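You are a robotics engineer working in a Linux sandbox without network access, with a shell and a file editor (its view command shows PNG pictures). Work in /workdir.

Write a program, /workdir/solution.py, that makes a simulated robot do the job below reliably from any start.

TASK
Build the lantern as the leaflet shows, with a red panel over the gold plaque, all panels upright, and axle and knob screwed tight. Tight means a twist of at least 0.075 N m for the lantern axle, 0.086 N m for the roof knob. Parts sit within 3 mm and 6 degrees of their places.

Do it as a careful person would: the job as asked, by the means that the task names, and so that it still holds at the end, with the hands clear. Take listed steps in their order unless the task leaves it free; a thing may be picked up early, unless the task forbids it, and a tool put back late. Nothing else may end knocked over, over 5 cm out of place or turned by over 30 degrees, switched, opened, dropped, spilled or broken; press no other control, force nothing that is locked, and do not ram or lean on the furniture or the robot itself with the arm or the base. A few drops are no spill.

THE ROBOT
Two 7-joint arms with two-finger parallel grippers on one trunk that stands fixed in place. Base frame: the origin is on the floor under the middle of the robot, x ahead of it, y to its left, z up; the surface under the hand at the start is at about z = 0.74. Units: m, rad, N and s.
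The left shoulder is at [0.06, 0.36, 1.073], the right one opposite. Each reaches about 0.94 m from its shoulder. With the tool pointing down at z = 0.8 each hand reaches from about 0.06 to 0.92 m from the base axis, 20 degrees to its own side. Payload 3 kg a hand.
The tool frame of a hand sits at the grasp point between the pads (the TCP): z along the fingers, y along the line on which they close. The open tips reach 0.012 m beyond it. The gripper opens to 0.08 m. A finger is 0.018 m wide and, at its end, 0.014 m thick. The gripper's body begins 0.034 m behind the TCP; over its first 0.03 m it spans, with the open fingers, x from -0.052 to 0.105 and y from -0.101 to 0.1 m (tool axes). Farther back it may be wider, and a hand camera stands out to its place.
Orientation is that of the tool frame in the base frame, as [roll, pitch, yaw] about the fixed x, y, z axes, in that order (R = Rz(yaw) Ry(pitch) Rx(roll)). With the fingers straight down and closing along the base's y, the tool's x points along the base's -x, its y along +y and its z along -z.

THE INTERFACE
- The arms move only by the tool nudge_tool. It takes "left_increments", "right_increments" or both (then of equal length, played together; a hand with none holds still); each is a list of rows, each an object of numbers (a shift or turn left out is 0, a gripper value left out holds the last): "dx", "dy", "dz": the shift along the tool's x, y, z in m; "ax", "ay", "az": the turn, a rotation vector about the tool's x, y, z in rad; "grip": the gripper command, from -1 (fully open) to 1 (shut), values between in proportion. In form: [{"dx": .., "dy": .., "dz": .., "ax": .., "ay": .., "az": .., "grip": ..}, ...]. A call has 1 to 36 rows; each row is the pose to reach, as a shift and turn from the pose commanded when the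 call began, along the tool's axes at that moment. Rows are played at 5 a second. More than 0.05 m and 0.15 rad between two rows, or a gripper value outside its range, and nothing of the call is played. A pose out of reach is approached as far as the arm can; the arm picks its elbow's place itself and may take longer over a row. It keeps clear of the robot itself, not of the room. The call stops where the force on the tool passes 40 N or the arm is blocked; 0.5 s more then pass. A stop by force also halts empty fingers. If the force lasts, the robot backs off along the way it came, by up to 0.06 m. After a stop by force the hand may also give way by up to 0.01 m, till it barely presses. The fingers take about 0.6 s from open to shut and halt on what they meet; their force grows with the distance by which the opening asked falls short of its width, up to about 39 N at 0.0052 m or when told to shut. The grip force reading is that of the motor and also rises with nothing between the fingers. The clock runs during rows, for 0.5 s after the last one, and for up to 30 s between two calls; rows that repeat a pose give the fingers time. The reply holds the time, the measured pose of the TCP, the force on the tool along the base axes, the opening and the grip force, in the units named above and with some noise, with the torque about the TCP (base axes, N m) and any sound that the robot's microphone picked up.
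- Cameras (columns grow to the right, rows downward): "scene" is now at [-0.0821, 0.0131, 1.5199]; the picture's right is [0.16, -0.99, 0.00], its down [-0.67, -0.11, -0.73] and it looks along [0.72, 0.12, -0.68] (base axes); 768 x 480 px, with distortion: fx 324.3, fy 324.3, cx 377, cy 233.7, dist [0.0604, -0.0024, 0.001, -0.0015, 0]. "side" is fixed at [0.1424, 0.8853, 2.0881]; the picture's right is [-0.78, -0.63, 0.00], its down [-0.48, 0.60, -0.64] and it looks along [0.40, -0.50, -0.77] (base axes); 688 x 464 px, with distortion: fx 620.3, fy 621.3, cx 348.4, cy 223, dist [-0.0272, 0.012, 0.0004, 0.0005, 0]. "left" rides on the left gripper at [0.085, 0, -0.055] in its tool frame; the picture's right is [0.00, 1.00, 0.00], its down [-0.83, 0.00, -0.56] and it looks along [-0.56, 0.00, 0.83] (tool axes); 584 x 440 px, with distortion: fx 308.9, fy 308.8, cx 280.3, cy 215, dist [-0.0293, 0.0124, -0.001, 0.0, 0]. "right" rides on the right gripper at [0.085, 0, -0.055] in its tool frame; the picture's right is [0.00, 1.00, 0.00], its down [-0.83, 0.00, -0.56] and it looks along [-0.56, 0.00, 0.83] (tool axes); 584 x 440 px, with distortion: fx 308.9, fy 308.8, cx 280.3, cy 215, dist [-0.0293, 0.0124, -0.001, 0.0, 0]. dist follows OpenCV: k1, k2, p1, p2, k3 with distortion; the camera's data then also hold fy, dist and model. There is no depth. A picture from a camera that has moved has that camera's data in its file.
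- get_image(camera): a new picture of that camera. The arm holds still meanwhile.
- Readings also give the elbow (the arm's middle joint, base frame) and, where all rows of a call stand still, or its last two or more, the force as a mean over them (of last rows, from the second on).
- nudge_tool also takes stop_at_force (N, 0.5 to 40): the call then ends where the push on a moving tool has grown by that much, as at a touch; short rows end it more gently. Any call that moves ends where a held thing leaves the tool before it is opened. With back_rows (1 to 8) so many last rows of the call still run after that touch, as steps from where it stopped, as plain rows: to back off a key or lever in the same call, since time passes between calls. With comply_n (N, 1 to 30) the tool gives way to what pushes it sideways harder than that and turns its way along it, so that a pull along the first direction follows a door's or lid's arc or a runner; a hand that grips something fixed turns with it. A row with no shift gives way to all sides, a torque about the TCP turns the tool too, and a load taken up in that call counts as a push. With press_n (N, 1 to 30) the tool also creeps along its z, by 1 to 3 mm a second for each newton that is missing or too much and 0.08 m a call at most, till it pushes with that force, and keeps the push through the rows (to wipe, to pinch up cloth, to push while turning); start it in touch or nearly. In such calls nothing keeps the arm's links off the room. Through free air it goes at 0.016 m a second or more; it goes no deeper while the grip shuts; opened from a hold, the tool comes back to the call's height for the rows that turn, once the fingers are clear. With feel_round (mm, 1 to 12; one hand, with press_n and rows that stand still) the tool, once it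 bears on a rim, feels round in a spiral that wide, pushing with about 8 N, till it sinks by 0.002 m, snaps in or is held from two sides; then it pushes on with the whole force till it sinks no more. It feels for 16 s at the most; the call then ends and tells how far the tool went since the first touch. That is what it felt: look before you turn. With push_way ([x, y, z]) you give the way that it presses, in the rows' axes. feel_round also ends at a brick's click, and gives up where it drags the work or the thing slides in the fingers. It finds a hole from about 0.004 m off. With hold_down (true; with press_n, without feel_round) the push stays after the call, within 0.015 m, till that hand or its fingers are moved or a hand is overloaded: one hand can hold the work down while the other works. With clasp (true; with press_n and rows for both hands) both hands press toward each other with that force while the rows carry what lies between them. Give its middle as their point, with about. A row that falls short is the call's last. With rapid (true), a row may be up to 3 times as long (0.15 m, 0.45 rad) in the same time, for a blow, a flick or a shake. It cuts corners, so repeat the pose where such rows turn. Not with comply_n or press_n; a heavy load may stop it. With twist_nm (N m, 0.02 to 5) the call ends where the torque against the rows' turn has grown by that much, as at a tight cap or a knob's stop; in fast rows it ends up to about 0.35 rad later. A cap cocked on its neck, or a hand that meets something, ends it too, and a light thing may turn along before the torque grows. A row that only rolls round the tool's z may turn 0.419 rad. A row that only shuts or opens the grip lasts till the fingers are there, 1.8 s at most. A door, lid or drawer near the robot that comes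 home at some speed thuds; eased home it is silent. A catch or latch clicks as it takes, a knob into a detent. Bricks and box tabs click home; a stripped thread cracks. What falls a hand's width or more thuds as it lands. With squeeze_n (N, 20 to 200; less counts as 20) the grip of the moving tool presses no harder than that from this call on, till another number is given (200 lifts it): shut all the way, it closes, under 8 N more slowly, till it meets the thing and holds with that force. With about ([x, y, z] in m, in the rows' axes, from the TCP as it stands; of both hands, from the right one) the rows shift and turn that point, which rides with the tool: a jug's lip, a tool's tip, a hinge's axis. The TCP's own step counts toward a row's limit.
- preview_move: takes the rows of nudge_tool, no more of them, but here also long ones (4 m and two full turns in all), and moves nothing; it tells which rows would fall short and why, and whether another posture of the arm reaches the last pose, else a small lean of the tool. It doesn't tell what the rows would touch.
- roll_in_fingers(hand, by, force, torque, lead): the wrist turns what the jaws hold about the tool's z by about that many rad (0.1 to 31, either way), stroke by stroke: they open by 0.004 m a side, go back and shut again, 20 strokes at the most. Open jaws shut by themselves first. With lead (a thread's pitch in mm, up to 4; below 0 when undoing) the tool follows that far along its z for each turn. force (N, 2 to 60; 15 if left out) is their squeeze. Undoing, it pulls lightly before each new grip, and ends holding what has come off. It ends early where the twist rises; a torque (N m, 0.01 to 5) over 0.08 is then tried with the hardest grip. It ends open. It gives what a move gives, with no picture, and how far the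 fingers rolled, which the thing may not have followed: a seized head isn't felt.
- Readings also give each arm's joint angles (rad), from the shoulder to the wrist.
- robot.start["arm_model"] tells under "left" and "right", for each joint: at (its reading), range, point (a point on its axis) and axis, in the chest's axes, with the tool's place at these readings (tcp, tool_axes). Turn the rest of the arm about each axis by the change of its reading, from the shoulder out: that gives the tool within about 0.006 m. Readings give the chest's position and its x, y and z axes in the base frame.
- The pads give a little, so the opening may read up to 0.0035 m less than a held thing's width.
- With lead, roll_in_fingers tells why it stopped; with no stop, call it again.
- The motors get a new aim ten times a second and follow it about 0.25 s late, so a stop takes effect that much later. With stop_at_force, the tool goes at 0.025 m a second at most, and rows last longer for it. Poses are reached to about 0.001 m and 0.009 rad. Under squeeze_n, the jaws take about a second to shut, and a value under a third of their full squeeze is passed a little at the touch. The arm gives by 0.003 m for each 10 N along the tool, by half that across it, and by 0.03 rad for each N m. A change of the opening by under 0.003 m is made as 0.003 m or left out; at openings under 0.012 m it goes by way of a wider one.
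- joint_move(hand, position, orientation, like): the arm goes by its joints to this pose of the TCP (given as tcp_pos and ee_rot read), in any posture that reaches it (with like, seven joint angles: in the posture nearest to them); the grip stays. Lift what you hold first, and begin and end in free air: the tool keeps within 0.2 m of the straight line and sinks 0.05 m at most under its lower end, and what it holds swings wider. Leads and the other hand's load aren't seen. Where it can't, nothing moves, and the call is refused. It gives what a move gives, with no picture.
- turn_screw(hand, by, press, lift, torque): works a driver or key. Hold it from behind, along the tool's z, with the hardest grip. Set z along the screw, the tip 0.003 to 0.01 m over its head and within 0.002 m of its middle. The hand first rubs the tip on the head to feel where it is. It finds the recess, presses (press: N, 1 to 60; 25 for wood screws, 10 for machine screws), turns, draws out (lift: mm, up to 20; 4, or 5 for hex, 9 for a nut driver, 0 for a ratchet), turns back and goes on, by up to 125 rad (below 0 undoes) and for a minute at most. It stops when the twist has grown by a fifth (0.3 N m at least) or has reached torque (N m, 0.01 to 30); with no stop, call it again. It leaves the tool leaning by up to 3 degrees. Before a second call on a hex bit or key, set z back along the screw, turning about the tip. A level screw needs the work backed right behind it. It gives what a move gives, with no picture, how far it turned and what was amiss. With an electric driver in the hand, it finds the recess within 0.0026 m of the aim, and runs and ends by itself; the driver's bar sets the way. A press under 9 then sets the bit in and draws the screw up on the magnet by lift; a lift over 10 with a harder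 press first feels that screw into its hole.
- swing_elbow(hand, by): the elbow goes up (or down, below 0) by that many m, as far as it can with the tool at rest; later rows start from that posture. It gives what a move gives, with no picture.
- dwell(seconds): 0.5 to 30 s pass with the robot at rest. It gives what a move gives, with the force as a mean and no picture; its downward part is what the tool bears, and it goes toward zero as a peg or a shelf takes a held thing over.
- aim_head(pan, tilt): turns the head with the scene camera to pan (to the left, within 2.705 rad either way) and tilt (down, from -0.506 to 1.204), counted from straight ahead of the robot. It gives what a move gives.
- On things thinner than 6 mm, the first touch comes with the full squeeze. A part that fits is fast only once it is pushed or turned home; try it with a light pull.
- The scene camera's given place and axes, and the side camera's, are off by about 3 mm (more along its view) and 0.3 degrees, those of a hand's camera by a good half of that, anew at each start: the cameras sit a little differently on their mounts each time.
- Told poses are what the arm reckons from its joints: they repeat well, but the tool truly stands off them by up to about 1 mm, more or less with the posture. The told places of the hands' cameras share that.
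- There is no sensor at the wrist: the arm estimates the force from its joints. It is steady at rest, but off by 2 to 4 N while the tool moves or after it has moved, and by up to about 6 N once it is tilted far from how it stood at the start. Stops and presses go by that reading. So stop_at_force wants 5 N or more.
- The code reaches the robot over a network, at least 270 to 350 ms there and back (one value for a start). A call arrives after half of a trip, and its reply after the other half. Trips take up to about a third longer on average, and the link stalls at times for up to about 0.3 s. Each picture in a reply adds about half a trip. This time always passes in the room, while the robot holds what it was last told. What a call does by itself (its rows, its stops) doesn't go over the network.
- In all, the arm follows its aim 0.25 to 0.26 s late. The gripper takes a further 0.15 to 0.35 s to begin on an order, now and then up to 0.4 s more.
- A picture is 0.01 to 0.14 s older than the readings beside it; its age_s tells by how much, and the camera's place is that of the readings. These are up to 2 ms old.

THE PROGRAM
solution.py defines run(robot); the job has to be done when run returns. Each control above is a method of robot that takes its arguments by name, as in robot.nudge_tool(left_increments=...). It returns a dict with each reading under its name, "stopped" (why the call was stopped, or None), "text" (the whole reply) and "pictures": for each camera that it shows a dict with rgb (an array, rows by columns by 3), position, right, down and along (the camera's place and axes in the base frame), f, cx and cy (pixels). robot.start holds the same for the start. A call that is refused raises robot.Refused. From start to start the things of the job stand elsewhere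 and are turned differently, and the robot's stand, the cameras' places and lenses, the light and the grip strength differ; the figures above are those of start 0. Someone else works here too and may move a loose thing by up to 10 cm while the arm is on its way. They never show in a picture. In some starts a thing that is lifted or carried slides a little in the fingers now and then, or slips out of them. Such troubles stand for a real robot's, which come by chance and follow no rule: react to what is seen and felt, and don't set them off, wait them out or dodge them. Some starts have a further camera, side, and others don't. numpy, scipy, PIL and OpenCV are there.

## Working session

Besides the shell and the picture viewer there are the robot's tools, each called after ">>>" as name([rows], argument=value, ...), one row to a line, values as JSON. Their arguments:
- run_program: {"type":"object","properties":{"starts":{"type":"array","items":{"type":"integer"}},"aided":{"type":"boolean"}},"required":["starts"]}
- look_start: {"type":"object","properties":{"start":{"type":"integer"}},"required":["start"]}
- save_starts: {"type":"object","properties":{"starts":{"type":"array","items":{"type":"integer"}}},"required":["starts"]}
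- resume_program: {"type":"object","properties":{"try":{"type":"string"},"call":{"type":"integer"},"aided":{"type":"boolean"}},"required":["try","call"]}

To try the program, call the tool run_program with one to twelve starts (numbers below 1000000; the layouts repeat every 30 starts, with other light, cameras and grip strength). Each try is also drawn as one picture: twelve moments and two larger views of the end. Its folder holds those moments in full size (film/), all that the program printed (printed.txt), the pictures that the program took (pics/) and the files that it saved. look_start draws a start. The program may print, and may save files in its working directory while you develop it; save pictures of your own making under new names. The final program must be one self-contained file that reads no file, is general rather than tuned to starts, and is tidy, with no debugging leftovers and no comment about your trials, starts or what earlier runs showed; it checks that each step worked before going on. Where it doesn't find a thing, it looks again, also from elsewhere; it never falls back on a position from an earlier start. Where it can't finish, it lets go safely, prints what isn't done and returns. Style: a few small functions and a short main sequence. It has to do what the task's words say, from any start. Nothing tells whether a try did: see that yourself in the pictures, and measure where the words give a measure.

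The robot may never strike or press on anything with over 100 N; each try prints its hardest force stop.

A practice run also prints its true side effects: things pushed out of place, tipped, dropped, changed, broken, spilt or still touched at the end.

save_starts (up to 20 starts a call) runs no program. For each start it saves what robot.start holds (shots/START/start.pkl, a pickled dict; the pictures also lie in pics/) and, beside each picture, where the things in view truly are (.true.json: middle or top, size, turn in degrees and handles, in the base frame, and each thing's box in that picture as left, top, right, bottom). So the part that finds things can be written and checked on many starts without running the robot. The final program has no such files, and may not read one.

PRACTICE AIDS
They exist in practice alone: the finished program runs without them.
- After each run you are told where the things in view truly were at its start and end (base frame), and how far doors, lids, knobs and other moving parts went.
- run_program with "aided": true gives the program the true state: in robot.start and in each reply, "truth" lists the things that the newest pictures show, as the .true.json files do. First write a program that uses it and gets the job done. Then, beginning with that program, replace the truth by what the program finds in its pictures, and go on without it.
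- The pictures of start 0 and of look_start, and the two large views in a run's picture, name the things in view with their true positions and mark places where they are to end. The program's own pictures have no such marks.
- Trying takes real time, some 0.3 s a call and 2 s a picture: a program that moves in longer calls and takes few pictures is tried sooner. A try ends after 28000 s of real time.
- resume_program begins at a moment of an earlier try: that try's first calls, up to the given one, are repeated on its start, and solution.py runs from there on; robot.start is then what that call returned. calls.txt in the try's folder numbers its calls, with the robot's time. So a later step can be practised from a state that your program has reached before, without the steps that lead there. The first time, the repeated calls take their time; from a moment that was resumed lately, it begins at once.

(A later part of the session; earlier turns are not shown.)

View /workdir/tmp/a.png

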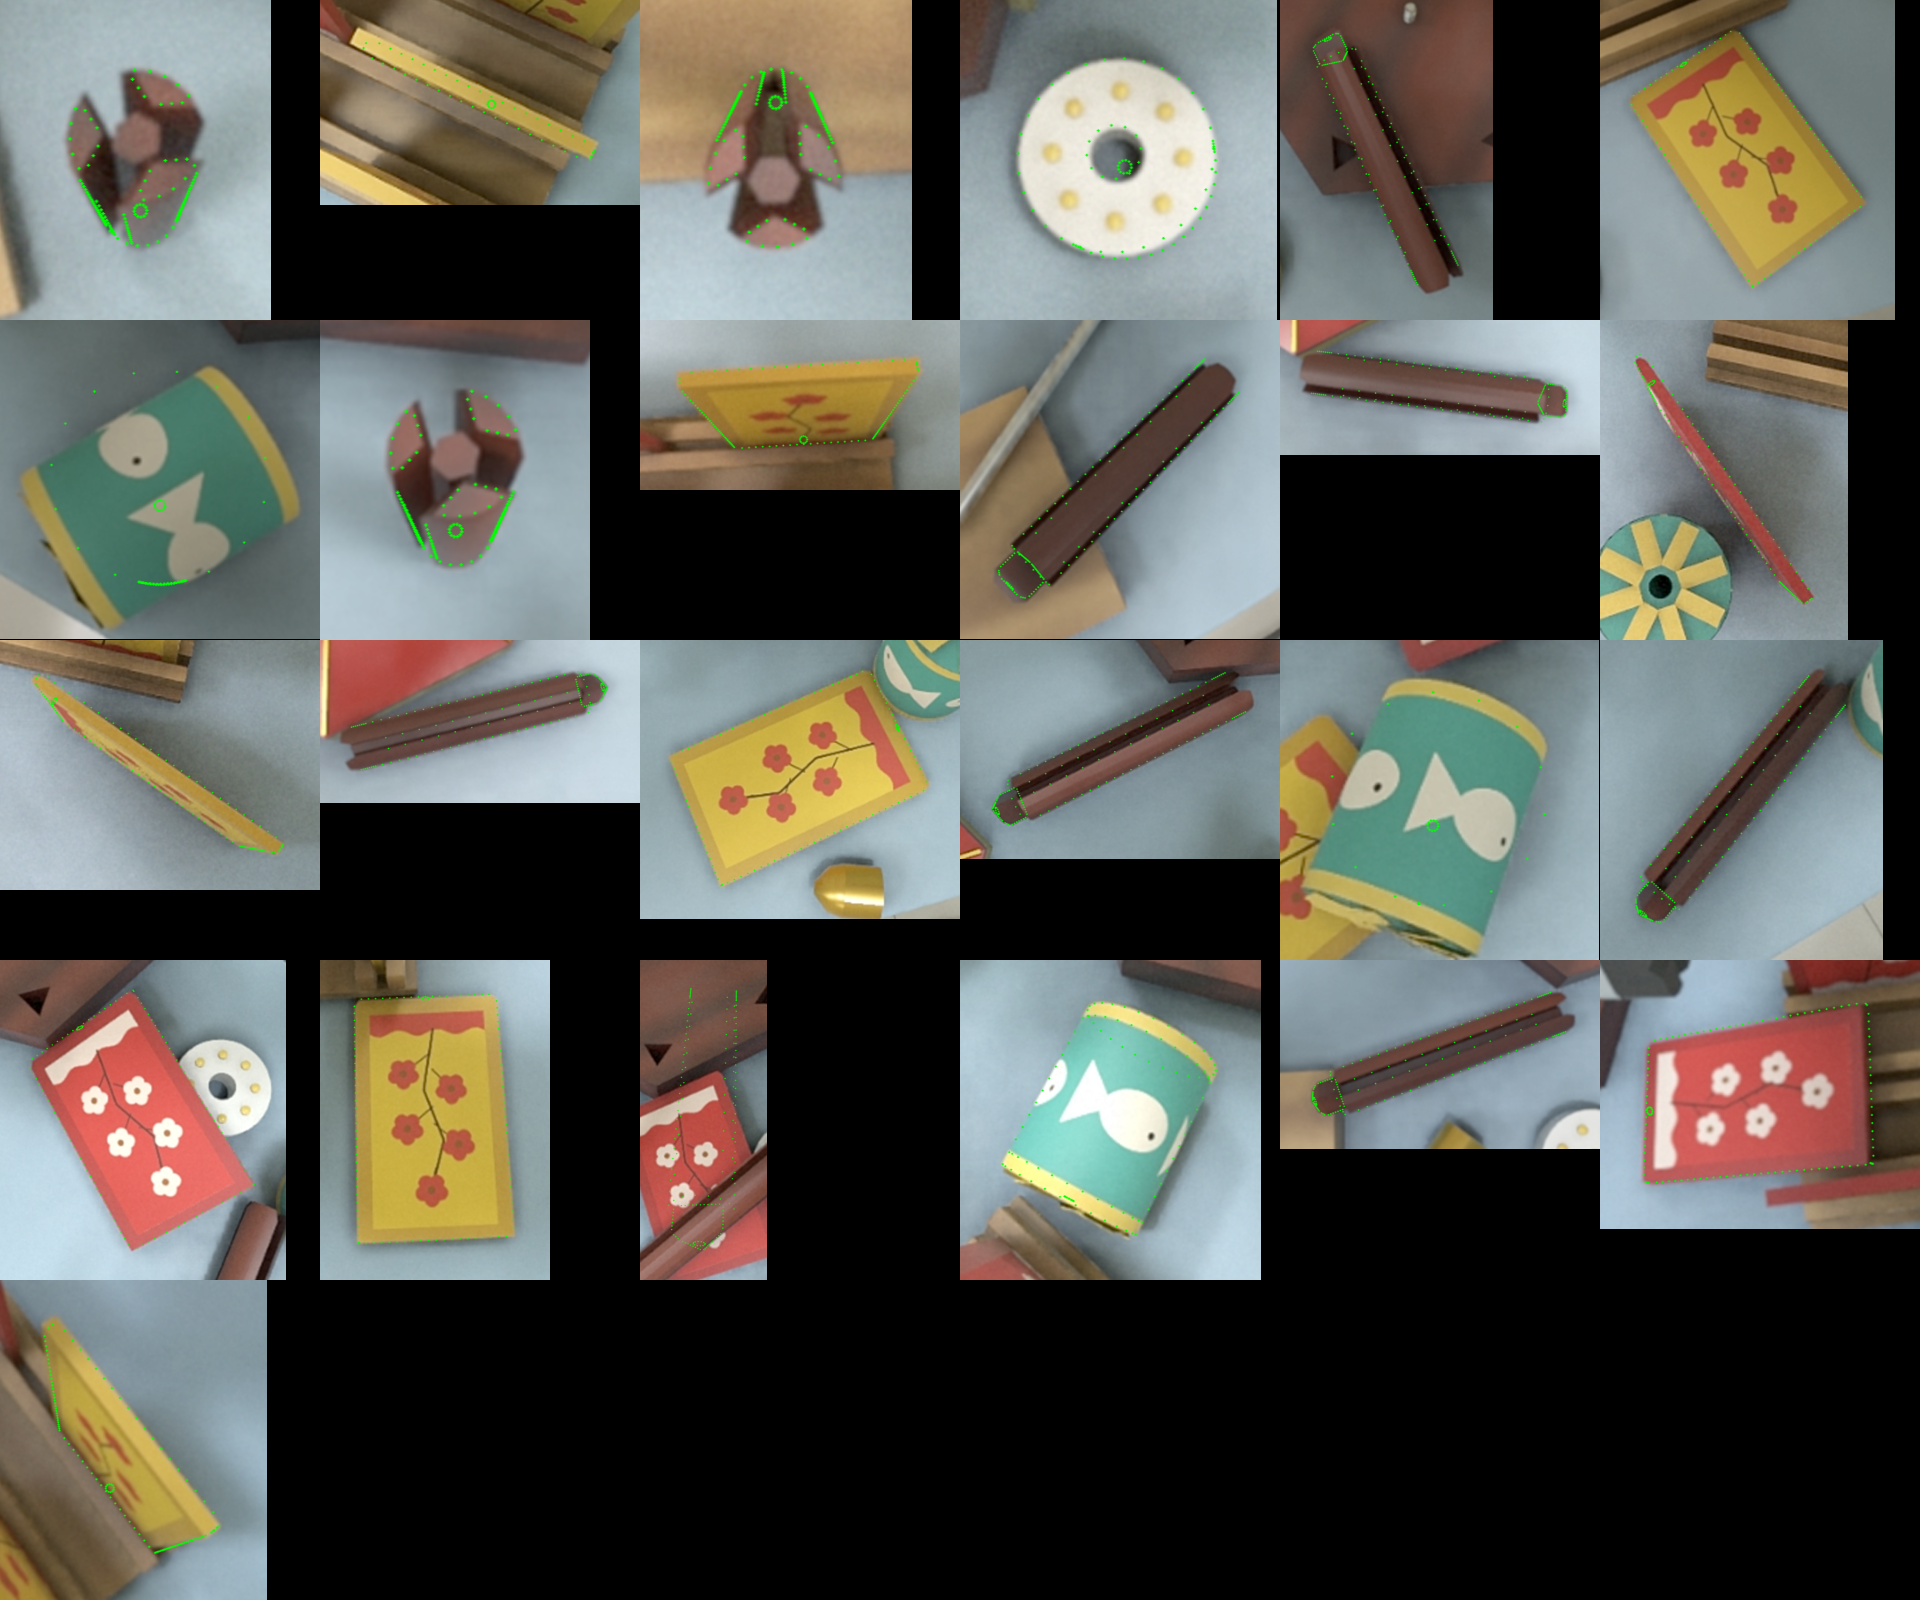

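```bash
cd /workdir && wc -l src/*.py && cat src/a_head.py src/c_view.py src/d_models.py
```

```text
  104 src/a_head.py
   96 src/c_view.py
  149 src/d_models.py
  129 src/e_search.py
  147 src/f_hand.py
  182 src/g_scene.py
  205 src/h_look.py
  219 src/i_handle.py
  128 src/j_steps.py
   70 src/k_main.py
   69 src/z_dev.py
 1498 total
"""Builds the stall lantern: axle, lamp, drum, posts, red and yellow panels, roof, knob."""
import copy
from functools import partial

import cv2
import numpy as np
from scipy.spatial.transform import Rotation

X, Y, Z = np.eye(3)
PI = np.pi


class Trouble(Exception):
    """A step can't be finished."""


class OutOfReach(Trouble):
    """No hand gets at a thing."""


def turn(vector):
    return Rotation.from_rotvec(vector).as_matrix()


def rotvec(matrix):
    return Rotation.from_matrix(matrix).as_rotvec()


def heading(angle):
    angle = np.asarray(angle, float)
    return np.stack([np.cos(angle), np.sin(angle), 0 * angle], -1)


def bearing(vector):
    return np.arctan2(vector[1], vector[0])


def wrap(angle, period=2 * PI):
    return (angle + period / 2) % period - period / 2


def norm(vector):
    return np.linalg.norm(vector, axis=-1)


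def unit(vector):
    return vector / np.maximum(norm(vector), 1e-9)[..., None]


def at(point, z):
    return np.array([point[0], point[1], z])


class Pose:
    """A place p and axes R."""

    def __init__(self, p, R=np.eye(3)):
        self.p, self.R = np.array(p, float), R

    def __matmul__(self, other):
        if isinstance(other, Pose):
            return Pose(self @ other.p, self.R @ other.R)
        return np.asarray(other) @ self.R.T + self.p

    def inverse(self):
        return Pose(-self.p @ self.R, self.R.T)

    def shifted(self, vector):
        return Pose(self.p + vector, self.R)

    @property
    def yaw(self):
        return bearing(self.R[:, 0])


class Grip(Pose):
    """The tool's pose in a part's frame, the width that the fingers meet there, and the grip's drawback."""

    def __init__(self, p, R, width, cost=0):
        super().__init__(p, R)
        self.width, self.cost, self.opening = width, cost, min(width + 0.018, 0.08)


def standing(point, yaw=0.0):
    return Pose(point, turn(yaw * Z))


def down(yaw, lean=0.0):
    """Axes of a tool that points down; at yaw 0 its camera is on the robot's side, and lean raises the camera."""
    return turn(yaw * Z) @ turn((PI + lean) * Y)


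def between(first, last, part):
    return Pose(first.p + part * (last.p - first.p), first.R @ turn(part * rotvec(first.R.T @ last.R)))


TABLE = 0.74
SIXTHS = np.arange(6) * PI / 3
ROUND = np.arange(24) * PI / 12
SOCKET = 0.0853  # from the middle of the base
LEAD = 0.0015  # of both threads
AXLE_TOP = 0.2095  # over the table, as are all heights on the lantern


# ---------------------------------------------------------------- pictures

class View:
    """A picture with its camera; colours are logarithms, so shade is an offset."""

    def __init__(self, picture, shift=(0, 0, 0)):
        self.camera = Pose(picture["position"], np.array([picture[k] for k in ("right", "down", "along")]).T)
        self.camera = self.camera @ Pose(shift)
        self.focal = np.array([picture["f"], picture.get("fy", picture["f"])])
        self.centre = np.array([picture["cx"], picture["cy"]])
        self.dist = picture.get("dist", np.zeros(5))
        self.colour = np.log(cv2.GaussianBlur(picture["rgb"].astype(np.float32), (0, 0), 0.7) + 12)
        self.free = np.ones(self.colour.shape[:2], np.float32)

    def project(self, points):
        local = self.camera.inverse() @ points
        xy = np.clip(local[..., :2] / np.maximum(local[..., 2:], 1e-3), -1.6, 1.6)
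        x, y, r2 = xy[..., 0], xy[..., 1], (xy ** 2).sum(-1)
        k1, k2, p1, p2, k3 = self.dist
        xy = xy * (1 + r2 * (k1 + r2 * (k2 + r2 * k3)))[..., None]
        xy += np.stack([2 * p1 * x * y + p2 * (r2 + 2 * x * x), p1 * (r2 + 2 * y * y) + 2 * p2 * x * y], -1)
        return xy * self.focal + self.centre

    def without(self, *bodies):
        """The same view, less what these convex bodies cover."""
        other = copy.copy(self)
        other.free = self.free.copy()
        for points in bodies:
            cv2.fillConvexPoly(other.free, cv2.convexHull(self.project(points).round().astype(np.int32)), 0)
        return other


def sample(image, pixels):
    pixels = pixels.astype(np.float32)
    return cv2.remap(image, pixels[..., 0], pixels[..., 1], cv2.INTER_LINEAR)


def find_edges(view, points, tangents, contrast, reach):
    """For points on a model's edges: the normal in the picture, the edge's offset along it, its strength.

    contrast weighs the three colours so that they rise toward the right of the tangent; zeros take any edge.
    """
    pixels = view.project(points)
    along = unit(view.project(points + 1e-4 * tangents) - pixels)
    normal = along[:, ::-1] * [-1, 1]
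    steps = np.arange(-reach - 1.5, reach + 1.6, 0.5)
    line = pixels[:, None] + steps[:, None] * normal[:, None]
    profile = sum(sample(view.colour, line + side * along[:, None]) for side in (-1, 0, 1)) / 3
    rise = (profile[:, 4:] - profile[:, :-4]) / 2
    rise = np.where(contrast.any(1)[:, None], np.einsum("nsc,nc->ns", rise, contrast), norm(rise) / 1.7)
    peak = (rise[:, 1:-1] >= rise[:, :-2]) & (rise[:, 1:-1] >= rise[:, 2:])
    merit = peak * np.sqrt(rise[:, 1:-1].clip(0)) * np.exp(-0.5 * (steps[3:-3] / reach) ** 2)
    best, rows = merit.argmax(1) + 1, np.arange(len(points))
    before, top, after = (rise[rows, best + k] for k in (-1, 0, 1))
    between = np.clip(0.25 * (before - after) / np.minimum(before - 2 * top + after, -1e-6), -0.5, 0.5)
    seen = sample(view.free, line[:, [0, len(steps) // 2, -1]]).min(1) > 0.99
    return normal, steps[2:-2][best] + between, np.clip(top / 0.06 - 0.3, 0, 1) * (merit.max(1) > 0) * seen, seen


def fit(views, shape, pose, spread, frame=None, start=0, reaches=(12, 8, 5, 3, 2, 2)):
    """Moves a thing till its shape's edges lie on the pictures' edges; gives its pose and the share that do.

    spread is how far it may shift along and turn about the axes of frame.
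    """
    frame, spread, value = frame or Pose(pose.p), np.array(spread, float), np.zeros(6) + start
    inner = frame.inverse() @ pose

    def moved(x):
        return frame @ Pose(x[:3] * spread[:3], turn(x[3:] * spread[3:])) @ inner

    for reach in reaches:
        now, near = moved(value), [moved(value + step) for step in np.eye(6) / 100]
        rows, hits, count = [], 0, 0
        for view in views:
            points, tangents, contrast = map(np.concatenate, zip(*shape(now.inverse() @ view.camera.p)))
            normal, gap, weight, seen = find_edges(view, now @ points, tangents @ now.R.T, contrast, reach)
            slopes = (view.project(np.array([other @ points for other in near])) - view.project(now @ points)) * 100
            rows.append(np.c_[(slopes * normal).sum(2).T, gap, weight])
            hits, count = hits + weight[abs(gap) < 1.2].sum(), count + seen.sum()
        rows = np.vstack(rows)
        slopes, gap, weight, step = rows[:, :6], rows[:, 6], rows[:, 7], np.zeros(6)
        for scale in (0.6, 0.4, 0.25, 0.2):
            trust = weight / (1 + ((gap - slopes @ step) / (scale * reach)) ** 2) ** 2 / 2
            step = np.linalg.solve((slopes.T * trust) @ slopes + np.eye(6), (slopes.T * trust) @ gap - value)
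        value = value + step
    return moved(value), hits / max(count, 0.4 * len(rows))


def best_fit(views, shape, pose, spread, frame=None):
    """The best of fits begun all over the spread."""
    starts = [np.zeros(6)] + [s * step for step, size in zip(np.eye(6), spread) for s in (1, -1) if size]
    tries = [fit(views, shape, pose, spread, frame, start) for start in starts]
    found, _ = max(tries, key=lambda result: result[1])
    return max(tries[0], fit(views, shape, found, spread, frame, reaches=(3, 2, 2)), key=lambda result: result[1])


# ---------------------------------------------------------------- shapes: the edges that a camera at eye sees

LIGHTER, BLUER, REDDER, ANY = np.ones(3) / 3, np.array([-0.6, 0, 0.6]), np.array([0.6, -0.6, 0]), np.zeros(3)
GOLDEN = np.array([0, 0.6, -0.6])


def edge(first, last, count, contrast=ANY):
    """Samples of a straight edge: points, tangents and contrast."""
    first, last = np.array(first, float), np.array(last, float)
    points = first + ((np.arange(count) + 1) / (count + 1))[:, None] * (last - first)
    return points, np.tile(unit(last - first), (count, 1)), np.tile(contrast, (count, 1))


def arc(radius, z, count, contrast=ANY, first=0.0, last=2 * PI):
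    """Samples of a level circle; seen from above, contrast rises outward."""
    angle = first + (np.arange(count) + 0.5) / count * (last - first)
    return radius * heading(angle) + z * Z, heading(angle + PI / 2), np.tile(contrast, (count, 1))


def ring(radius, z, sides=16, first=0.0):
    return radius * heading(first + np.arange(sides) * 2 * PI / sides) + z * Z


def outline(corners, count, contrast=ANY):
    return [edge(a, b, count, contrast) for a, b in zip(corners, np.roll(corners, -1, 0))]


def half_seen(eye, radius):
    return np.arccos(min(radius / norm(eye[:2]), 1))


def flanks(eye, radius, low, high, count, contrast=ANY):
    """The two outlines of an upright cylinder."""
    left, right = (radius * heading(bearing(eye) + s * half_seen(eye, radius)) for s in (-1, 1))
    return [edge(left + high * Z, left + low * Z, count, contrast), edge(right + low * Z, right + high * Z, count, contrast)]


def near_rim(eye, radius, z, count, contrast=ANY):
    return arc(radius, z, count, contrast, bearing(eye) - half_seen(eye, radius), bearing(eye) + half_seen(eye, radius))


def far_rim(eye, radius, z, count, contrast=ANY):
    return arc(radius, z, count, contrast, bearing(eye) + half_seen(eye, radius), bearing(eye) - half_seen(eye, radius) + 2 * PI)


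def silhouette(eye, points, spacing, contrast):
    """The outline of the convex body that these points span."""
    ahead = unit(points.mean(0) - eye)
    right = unit(np.cross(ahead, (0.3, 0.5, 0.8)))
    rays = points - eye
    flat = np.c_[rays @ right, rays @ np.cross(ahead, right)] / (rays @ ahead)[:, None]
    corners = points[cv2.convexHull(flat.astype(np.float32), clockwise=True, returnPoints=False)[:, 0]]
    return [edge(a, b, 1 + int(norm(b - a) / spacing), contrast) for a, b in zip(corners, np.roll(corners, -1, 0))]


def box(x, y, low, high):
    return np.array([(a * x, b * y, z) for z in (low, high) for a, b in ((1, 1), (-1, 1), (-1, -1), (1, -1))])


def base_shape(eye):
    sockets = [outline(ring(0.0102, 0.022, 3, a) + SOCKET * heading(a), 3, LIGHTER) for a in SIXTHS]
    return sum(sockets, outline(ring(0.1097, 0.022, 6), 12, BLUER))


def axle_shape(eye):
    return flanks(eye, 0.00375, 0.045, 0.185, 30) + flanks(eye, 0.0068, 0, 0.04, 8) + [
        near_rim(eye, 0.0068, 0, 5), arc(0.0031, 0.1875, 10), near_rim(eye, 0.00375, 0.1698, 4)]


def lamp_shape(eye):
    return flanks(eye, 0.027, 0, 0.02, 5) + [near_rim(eye, 0.027, 0, 16), far_rim(eye, 0.027, 0.0203, 20),
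                                             near_rim(eye, 0.027, 0.0203, 10), arc(0.0075, 0.0203, 12, LIGHTER)]


def drum_shape(eye):
    bands = [near_rim(eye, 0.0287, z, 14, s * GOLDEN) for z, s in ((0, -1), (0.005, 1), (0.0644, -1), (0.07, 1))]
    return bands + flanks(eye, 0.0287, 0.005, 0.064, 10) + [far_rim(eye, 0.0287, 0.07, 14)]


def post_shape(eye):
    parts = flanks(eye, 0.0116, 0.014, 0.13, 24, LIGHTER) + [near_rim(eye, 0.0116, 0.012, 8, LIGHTER)]
    from_above = eye[2] > 0.139 + 0.2 * norm(eye[:2])
    for groove in SIXTHS[::2]:
        ends, inner = (groove + 0.45, groove + 1.644), 0.0054 * heading(groove + PI / 3) + 0.139 * Z
        if from_above:
            parts += [arc(0.0108, 0.139, 5, ANY, *ends)] + [edge(inner, at(0.0108 * heading(a), 0.139), 3) for a in ends]
        for s in (1, -1):
            lip = 0.0116 * heading(groove + s * 0.244)
            if unit(eye[:2]) @ unit(lip[:2]) > 0.4:
                parts.append(edge(lip + 0.014 * Z, lip + 0.127 * Z, 12, s * LIGHTER))
    if not from_above:
        tenon = np.vstack([ring(0.0066, 0, 3), ring(0.0098, 0.002, 3), ring(0.0098, 0.012, 3)])
        parts += silhouette(eye, tenon, 0.0015, ANY) + flanks(eye, 0.0116, 0.128, 0.138, 8, LIGHTER)
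    return parts


def panel_shape(eye, contrast):
    corners = box(0.0375, 0.0025, 0, 0.123)
    ends = [edge(corners[4], corners[7], 4), edge(corners[5], corners[6], 4)]
    return silhouette(eye, corners, 0.004, contrast) + [ends[int(eye[0] < 0)]]


def panel_top_shape(eye):
    return [edge((-0.03, y, 0.123), (0.03, y, 0.123), 20) for y in (-0.0025, 0.0025)]


def roof_shape(eye):
    ribs = [edge(at(0.025 * heading(a), 0.033) + side, at(0.1 * heading(a), 0.0163) + side, 8, -s * REDDER)
            for a in SIXTHS for s in (1, -1) for side in [s * 0.0019 * heading(a + PI / 2)]]
    return ribs + outline(ring(0.1117, 0.0127, 6), 12, -REDDER) + [arc(0.0042, 0.055, 10, LIGHTER), arc(0.015, 0.055, 20)]


KNOB_BODY = np.vstack([ring(r, z, 24) for r, z in ((0.0122, 0), (0.0122, 0.0206), (0.0085, 0.0278), (0.0024, 0.033))])


def knob_shape(eye):
    return silhouette(eye, KNOB_BODY, 0.004, -GOLDEN)


def block_shape(eye):
    return outline(box(0.056, 0.1335, 0.02, 0.02)[:4], 20, BLUER)


def comb_shape(eye):
    return silhouette(eye, box(0.1, 0.069, 0, 0.008), 0.008, BLUER)


def tip_shape(eye, low):
    """The axle from this height up."""
    return flanks(eye, 0.00375, low, 0.185, 16) + [arc(0.0031, 0.1875, 10)]


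def group(*members):
    """One shape made of several, each given with its pose."""
    return lambda eye: [(pose @ points, tangents @ pose.R.T, contrast) for shape, pose in members
                        for points, tangents, contrast in shape(pose.inverse() @ eye)]


def pads_shape(eye):
    """The dark pads of the open fingers, in the tool frame."""
    parts = []
    for s in (1, -1):
        parts += [edge((0.0085, s * 0.0495, 0.0096), (0.0085, s * 0.0495, -0.0058), 16, -s * LIGHTER),
                  edge((0.0085, s * 0.0481, -0.0058), (-0.0081, s * 0.0481, -0.0058), 14, -s * LIGHTER),
                  edge((0.0085, s * 0.042, 0.0096), (0.0085, s * 0.0495, 0.0096), 8, -s * LIGHTER),
                  edge((-0.0081, s * 0.0481, -0.0058), (-0.0081, s * 0.042, -0.0058), 8, -s * LIGHTER)]
    return parts
```

```bash
cd /workdir && cat src/e_search.py src/f_hand.py
```

```text
# ---------------------------------------------------------------- finding things by their colours

# red less green, blue less green and green, all counted from the table's colour, and how much each varies
COLOURS = dict(table=((0, 0, -0.15), (0.055, 0.055, 0.22)), white=((0.16, -0.13, 0.25), (0.06, 0.06, 0.25)),
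               wood=((0.55, -0.21, -1.35), (0.19, 0.11, 0.55)), red=((1.15, -0.2, -1.1), (0.27, 0.12, 0.6)),
               tan=((0.36, -0.47, -0.45), (0.09, 0.09, 0.45)), gold=((0.36, -0.92, -0.4), (0.14, 0.22, 0.55)),
               teal=((-0.4, -0.2, -0.6), (0.16, 0.12, 0.5)))
CELL = 0.004
GRID = np.stack(np.meshgrid(np.arange(0.3, 1.25, CELL), np.arange(-0.85, 0.85, CELL), [0], indexing="ij"), -1)[:, :, 0]


def classify(view):
    """For each of the colours, the pixels that have it."""
    pixels = view.project(GRID[60:165:2, 60:-60:2] + TABLE * Z)
    seen = sample(view.colour, pixels)[sample(view.free, pixels) > 0.99]
    blue = seen @ BLUER
    red, green, blue = cv2.split(view.colour - np.median(seen[blue > np.percentile(blue, 90) - 0.12], 0).astype(np.float32))
    tone = np.dstack([red - green, blue - green, green])
    gaps = np.array([norm((tone - middle) / spread) for middle, spread in COLOURS.values()])
    return {name: ((gap <= gaps.min(0)) & (gap < 3.5)) * view.free for name, gap in zip(COLOURS, gaps)}


class Map:
    """What colours several views give to the points over the table."""

    def __init__(self, views):
        self.views, self.classes, self.layers = views, [classify(view) for view in views], {}

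    def look_up(self, colour, points):
        """For each view, whether the points show the colour, and its say in that."""
        pixels = [view.project(points) for view in self.views]
        say = [sample(view.free, p) / (0.05 + norm(points - view.camera.p) ** 2) for view, p in zip(self.views, pixels)]
        return np.array([sample(classes[colour], p) for classes, p in zip(self.classes, pixels)]), np.array(say)

    def share(self, colour, points):
        shows, say = self.look_up(colour, points)
        return (shows * say).sum(0) / (say.sum(0) + 0.05)

    def layer(self, colour, z):
        if (colour, z) not in self.layers:
            self.layers[colour, z] = np.pad(self.share(colour, GRID + z * Z), 80).astype(np.float32)
        return self.layers[colour, z]

    def search(self, probes, yaws, allowed=1):
        """The pose on the table at which the probes (colour, points, weight) agree best, and how well."""
        best, (rows, columns) = (-1, None), GRID.shape[:2]
        for yaw in yaws:
            score = np.zeros((rows, columns), np.float32)
            for colour, points, weight in probes:
                cells = ((standing((0, 0, 0), yaw) @ points)[:, :2] / CELL).round().astype(int) + 80
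                for (i, j), z in zip(cells, points[:, 2]):
                    score += self.layer(colour, TABLE + z)[i:i + rows, j:j + columns] * np.float32(weight / len(points))
            score = cv2.GaussianBlur(score, (0, 0), 0.8) * allowed
            if score.max() > best[0]:
                best = score.max(), standing(GRID.reshape(-1, 3)[score.argmax()] + TABLE * Z, yaw)
        return best[1], best[0]


def lattice(xs, ys, zs):
    return np.array([(x, y, z) for x in xs for y in ys for z in zs], float)


def rim(x, y, z):
    return np.array([(a * x, b * y, z) for a in np.linspace(-1, 1, 5) for b in np.linspace(-1, 1, 5) if max(abs(a), abs(b)) == 1])


def hexagon(radius, z):
    return np.vstack([ring(radius, z, 6), ring(radius * 0.866, z, 6, PI / 6)])


POST_SLOTS = lattice((-0.033, 0.033), (-0.0425, 0.0325, 0.1075), [0.008])
AXLE_SLOT = np.array([-0.0225, -0.1075, 0.02])
RED_SLOTS, YELLOW_SLOTS = (lattice([x], (-0.052, 0, 0.052), [0.008]) for x in (-0.055, 0.055))
CIRCLE, SIXTH = np.arange(72) * PI / 36, np.arange(12) * PI / 36
LOOKS = dict(  # probes, the yaws to try, the least agreement; the parts in a rack add their probes
    base=([("wood", np.vstack([hexagon(0.1, 0.02), hexagon(0.06, 0.02)]), 0.6), ("table", hexagon(0.13, 0.02), 0.4)], SIXTH, 0.7),
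    roof=([("red", np.vstack([ring(0.088, 0.02, 6, PI / 6), ring(0.098, 0.02, 6, 0.12), ring(0.05, 0.02, 6, PI / 6)]), 0.6),
           ("table", hexagon(0.128, 0.02), 0.4)], SIXTH, 0.6),
    block=([("tan", rim(0.048, 0.125, 0.02), 0.4), ("table", rim(0.068, 0.146, 0.02), 0.3)], CIRCLE, 0.5),
    comb=([("tan", rim(0.094, 0.062, 0.02), 0.2), ("table", rim(0.115, 0.085, 0.02), 0.3)], CIRCLE, 0.4),
    drum=([("teal", ring(0.022, 0.035, 8), 0.4), ("gold", ring(0.017, 0.07, 12), 0.3), ("teal", ring(0.02, 0.07, 12), 0.3)], [0], 0.35),
    leaflet=([("white", np.vstack([lattice([z / 2], np.linspace(-0.2, 0.2, 9), [z]) for z in (0.02, 0.125)]), 0.4),
              ("table", lattice([-0.02], np.linspace(-0.2, 0.2, 9), [0]), 0.3),
              ("table", lattice((0.02, 0.05), (-0.25, 0.25), [0]), 0.3)], np.arange(-8, 9) * PI / 36, 0.5),
    lamp=([("white", ring(0.019, 0.02, 12), 0.6), ("table", ring(0.042, 0.02, 12), 0.4)], [0], 0.68),
    knob=([("gold", ring(0.005, 0.02, 6), 0.6), ("table", ring(0.028, 0.02, 12), 0.4)], [0], 0.6))


def blotches(view, colour):
    """The pixels of a colour with the print that it encloses; steel, which mirrors the table, shows as thin lines."""
    if colour == "steel":
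        grey = (45 * view.colour.mean(2)).astype(np.uint8)
        return (cv2.absdiff(grey, cv2.medianBlur(grey, 2 * int(4 / (view.camera.p[2] - TABLE)) + 1)) > 3) * view.free
    shows = classify(view)[colour].astype(np.uint8)
    return cv2.drawContours(shows, cv2.findContours(shows, cv2.RETR_EXTERNAL, cv2.CHAIN_APPROX_SIMPLE)[0], -1, 1, -1)


def covered(clues, pixels):
    """The sum of the clues within the outline of these pixels."""
    corners = cv2.convexHull(pixels.round().astype(np.int32))
    low, high = corners.min((0, 1)).clip(0), corners.max((0, 1)).clip(0) + 1
    patch = clues[low[1]:high[1], low[0]:high[0]]
    return patch[cv2.fillConvexPoly(np.zeros(patch.shape, np.uint8), corners - low, 1) > 0].sum() if patch.size else 0


def hunt(views, clues, part, places):
    """The pose near one of these places at which a part's outline covers the most clues, by random trial."""
    dice, points = np.random.default_rng(0), np.vstack(part.bodies) - part.middle

    def score(p, turns):
        bodies = p[:, None] + points @ turns.transpose(0, 2, 1)
        shows = [[covered(clue, pixels) for pixels in view.project(bodies)] for view, clue in zip(views, clues)]
        float_height = bodies[..., 2].min(1) - TABLE
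        return [view.camera.p[2] - TABLE for view in views] @ np.array(shows) - 1e3 * np.maximum(float_height, -100 * float_height)
    turns = turn(dice.uniform(0, 2 * PI, (2000, 1)) * Z) @ turn(PI / 2 * np.array([X, Y, X, 0 * Z] * 500))
    p = places[dice.integers(len(places), size=2000)] + dice.normal(0, 0.015, (2000, 3))
    p[:, 2] = TABLE - (points @ turns.transpose(0, 2, 1))[..., 2].min(1) + dice.exponential(0.01, 2000)
    scores = score(p, turns)
    for size, count in zip(np.geomspace(1, 0.05, 30), np.geomspace(60, 4, 30).astype(int)):
        parents = np.argsort(-scores)[:count].repeat(400 // count)
        jumps = dice.normal(0, size, (len(parents), 6)) * dice.uniform(0.1, 1, (len(parents), 1))
        jumps[::400 // count] = 0
        p, turns = p[parents] + 0.012 * jumps[:, :3], turn(0.3 * jumps[:, 3:]) @ turns[parents]
        scores = score(p, turns)
        best = scores.reshape(count, -1).argmax(1) + 400 // count * np.arange(count)
        p, turns, scores = p[best], turns[best], scores[best]
    return Pose(p[scores.argmax()], turns[scores.argmax()]) @ Pose(-part.middle)


# ---------------------------------------------------------------- a hand

def finger(opening, side):
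    corners = ((0.009, 0, 0.012), (0.009, 0.014, 0.012), (0.011, 0, -0.036), (0.011, 0.028, -0.036))
    return np.array([(s * x, side * (opening / 2 + y), z) for s in (1, -1) for x, y, z in corners])


BALL = unit(lattice(*[np.linspace(-1, 1, 6)] * 3))
BALL = BALL[BALL[:, 2] < 0.3]
GRIPPER = np.vstack([lattice((-0.02, 0, 0.02), np.linspace(-0.1, 0.1, 14), [-0.036]),
                     lattice((-0.03, 0.03), np.linspace(-0.1, 0.1, 14), (-0.055, -0.08, -0.11)),
                     lattice((-0.052, -0.04), (-0.016, 0, 0.016), (-0.046, -0.066, -0.086)),
                     [(x, y, z) for y in (-0.0125, 0, 0.0125) for x, z in
                      ((0.09, -0.052), (0.107, -0.072), (0.073, -0.063), (0.058, -0.075), (0.043, -0.085))]])


class Hand:
    def __init__(self, robot, name):
        self.robot, self.name, self.side = robot, name, 1 if name == "left" else -1
        self.shoulder = np.array([0.06, 0.36 * self.side, 1.073])
        self.aside = Pose((0.42, 0.5 * self.side, 1.12), down(0))
        self.held = self.hold = self.grip = None  # the part in the fingers, its pose in the tool frame, the grip on it
        self.read(robot.start)
        self.easy_posture = self.angles
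        view = View(robot.start["pictures"][name])
        self.mount = self.pose.inverse() @ view.camera
        pads, _ = best_fit([view], pads_shape, self.pose, [0.003] * 3 + [0] * 3, self.pose)
        self.camera_error = (self.pose.p - pads.p) @ view.camera.R

    def read(self, reply):
        self.pose = Pose(reply[self.name + "_tcp_pos"], Rotation.from_euler("xyz", reply[self.name + "_ee_rot"]).as_matrix())
        self.opening = reply[self.name + "_opening"]
        self.angles = list(reply[self.name + "_joint angles"])
        return reply

    def look(self):
        picture = self.robot.get_image(camera=self.name)["pictures"][self.name]
        self.pose = View(picture).camera @ self.mount.inverse()
        return View(picture, self.camera_error)

    @property
    def bodies(self):
        """The fingers and the gripper's body, in the tool frame."""
        return [finger(self.opening, 1), finger(self.opening, -1), box(0.025, 0.1, -0.036, -0.15), box(0.052, 0.04, -0.046, -0.2)]

    def hiding(self):
        """The bodies that ride in front of the hand's camera."""
        return [self.pose @ body for body in self.bodies[:2] + ([self.hold @ b for b in self.held.bodies] if self.held else [])]

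    def twist(self, tool, near=None):
        """How far the wrist is turned at this pose of the tool."""
        near = -self.side * PI / 4 if near is None else near
        return near + wrap(bearing(tool.R[:, 1]) - PI / 2 - bearing(tool.p - self.shoulder) - near)

    def joints(self, tool):
        """The places of the last two joints."""
        last = tool @ (0, 0, -0.207)
        outward = np.cross(np.cross(tool.R[:, 2], last - self.shoulder), tool.R[:, 2])
        return last, last - 0.088 * unit(outward)

    def stretch(self, tool):
        return norm(self.joints(tool)[1] - self.shoulder)

    def body(self, tool, opening):
        """Points on the underside of the gripper and the wrist."""
        fingers = np.vstack([finger(opening, side) for side in (1, -1)])
        fingers = np.vstack([fingers, (fingers + np.roll(fingers, 2, 0))[2::4] / 2, (fingers[1::4] + fingers[3::4]) / 2])
        last, before = self.joints(tool)
        balls = (tool @ (0, 0, -0.14), 0.05), (last, 0.062), (before, 0.068), (before + 0.09 * unit(self.shoulder + 0.3 * Z - before), 0.068)
        return np.vstack([tool @ fingers, tool @ GRIPPER] + [middle + radius * BALL for middle, radius in balls])

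    def nudge(self, rows, **options):
        reply = self.read(self.robot.nudge_tool(**{self.name + "_increments": rows}, **options))
        stopped = reply["stopped"] or ""
        if stopped and not ("press_n" in options or "stop_at_force" in options and "changed by" in stopped):
            raise Trouble(f"the {self.name} hand {stopped}")
        if self.held and self.opening < self.grip.width / 2:
            raise Trouble(f"the {self.held.name} has slipped out of the fingers")
        return stopped

    def move(self, *poses, opening=None, pace=0.045, **options):
        """Goes through these poses of the tool; tells why it stopped short, if it did."""
        poses, grip = list(poses), {} if opening is None else {"grip": float(1 - min(opening, 0.08) / 0.04)}
        for _ in range(6):
            rows, last = [], self.pose
            while poses and len(rows) < 35:
                count = int(max(norm(poses[0].p - last.p) / pace, norm(rotvec(last.R.T @ poses[0].R)) / 0.135)) + 1
                last = between(last, poses[0], 1 / count)
                step = self.pose.inverse() @ last
                rows.append(dict(zip(("dx", "dy", "dz", "ax", "ay", "az"), np.r_[step.p, rotvec(step.R)].tolist()), **grip))
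                if count == 1:
                    poses.pop(0)
                if norm(rotvec(step.R)) > 2.9:
                    break
            stopped = self.nudge(rows, **options)
            if stopped or not poses:
                return stopped
        raise Trouble(f"the {self.name} hand doesn't get on")

    def way_to(self, goal, count, detour=0.0):
        """Poses from here to goal, with the wrist turning within its range; detour bends the way to one side."""
        swing = (self.twist(goal) + bearing(goal.p - self.shoulder)
                 - self.twist(self.pose, self.side * self.angles[6]) - bearing(self.pose.p - self.shoulder))
        unswung, aside = Pose(goal.p, turn(-swing * Z) @ goal.R), detour * np.cross(Z, goal.p - self.pose.p)
        steps = [(part, between(self.pose, unswung, part)) for part in np.linspace(0, 1, count)]
        return [Pose(step.p + np.sin(PI * part) * aside, turn(part * swing * Z) @ step.R) for part, step in steps]

    def follow(self, way, goal, **options):
        """Rises to the way, follows it and goes down to goal."""
        way = [self.within_reach(pose) for pose in way]
        clear = [self.pose.shifted(0.025 * Z)] if way[0].p[2] > self.pose.p[2] + 0.03 else []
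        self.move(*clear, *way, goal, **options)
        if norm(self.pose.p - goal.p) > 0.015:
            raise Trouble(f"the {self.name} hand doesn't reach {goal.p.round(2)}")

    def travel(self, goal, height, opening=None):
        self.follow([Pose(at(pose.p, max(height, pose.p[2])), pose.R) for pose in self.way_to(goal, 3)], goal, opening=opening)

    def ease(self):
        """Brings the arm back to an easy posture, if it has got out of it; the tool is to be in free air."""
        if max(abs(self.angles[2]), abs(self.angles[4])) > 0.8:
            turned = Rotation.from_matrix(self.pose.R).as_euler("xyz").tolist()
            self.read(self.robot.joint_move(hand=self.name, position=self.pose.p.tolist(), orientation=turned, like=self.easy_posture))

    def within_reach(self, tool):
        while self.stretch(tool) > 0.714:
            tool = tool.shifted(0.002 * unit(at(self.shoulder - tool.p, 0)))
        return tool

    def settle(self, tool, slack, point=(0, 0, 0)):
        """Brings a point of the tool frame to just where this pose puts it."""
        for _ in range(3):
            if norm((self.pose @ point - tool @ point) * (1, 1, 0.3)) > slack or norm(rotvec(self.pose.R.T @ tool.R)) > 0.015:
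                self.move(tool)

    def open(self, opening):
        self.held = None
        self.nudge([{"grip": float(1 - min(opening, 0.08) / 0.04)}])

    def shut(self, force=200):
        self.nudge([{"grip": 1.0}], squeeze_n=force)

    def carrying(self, pose):
        """The pose of the tool that has the held part at this pose."""
        return pose @ self.hold.inverse()
```

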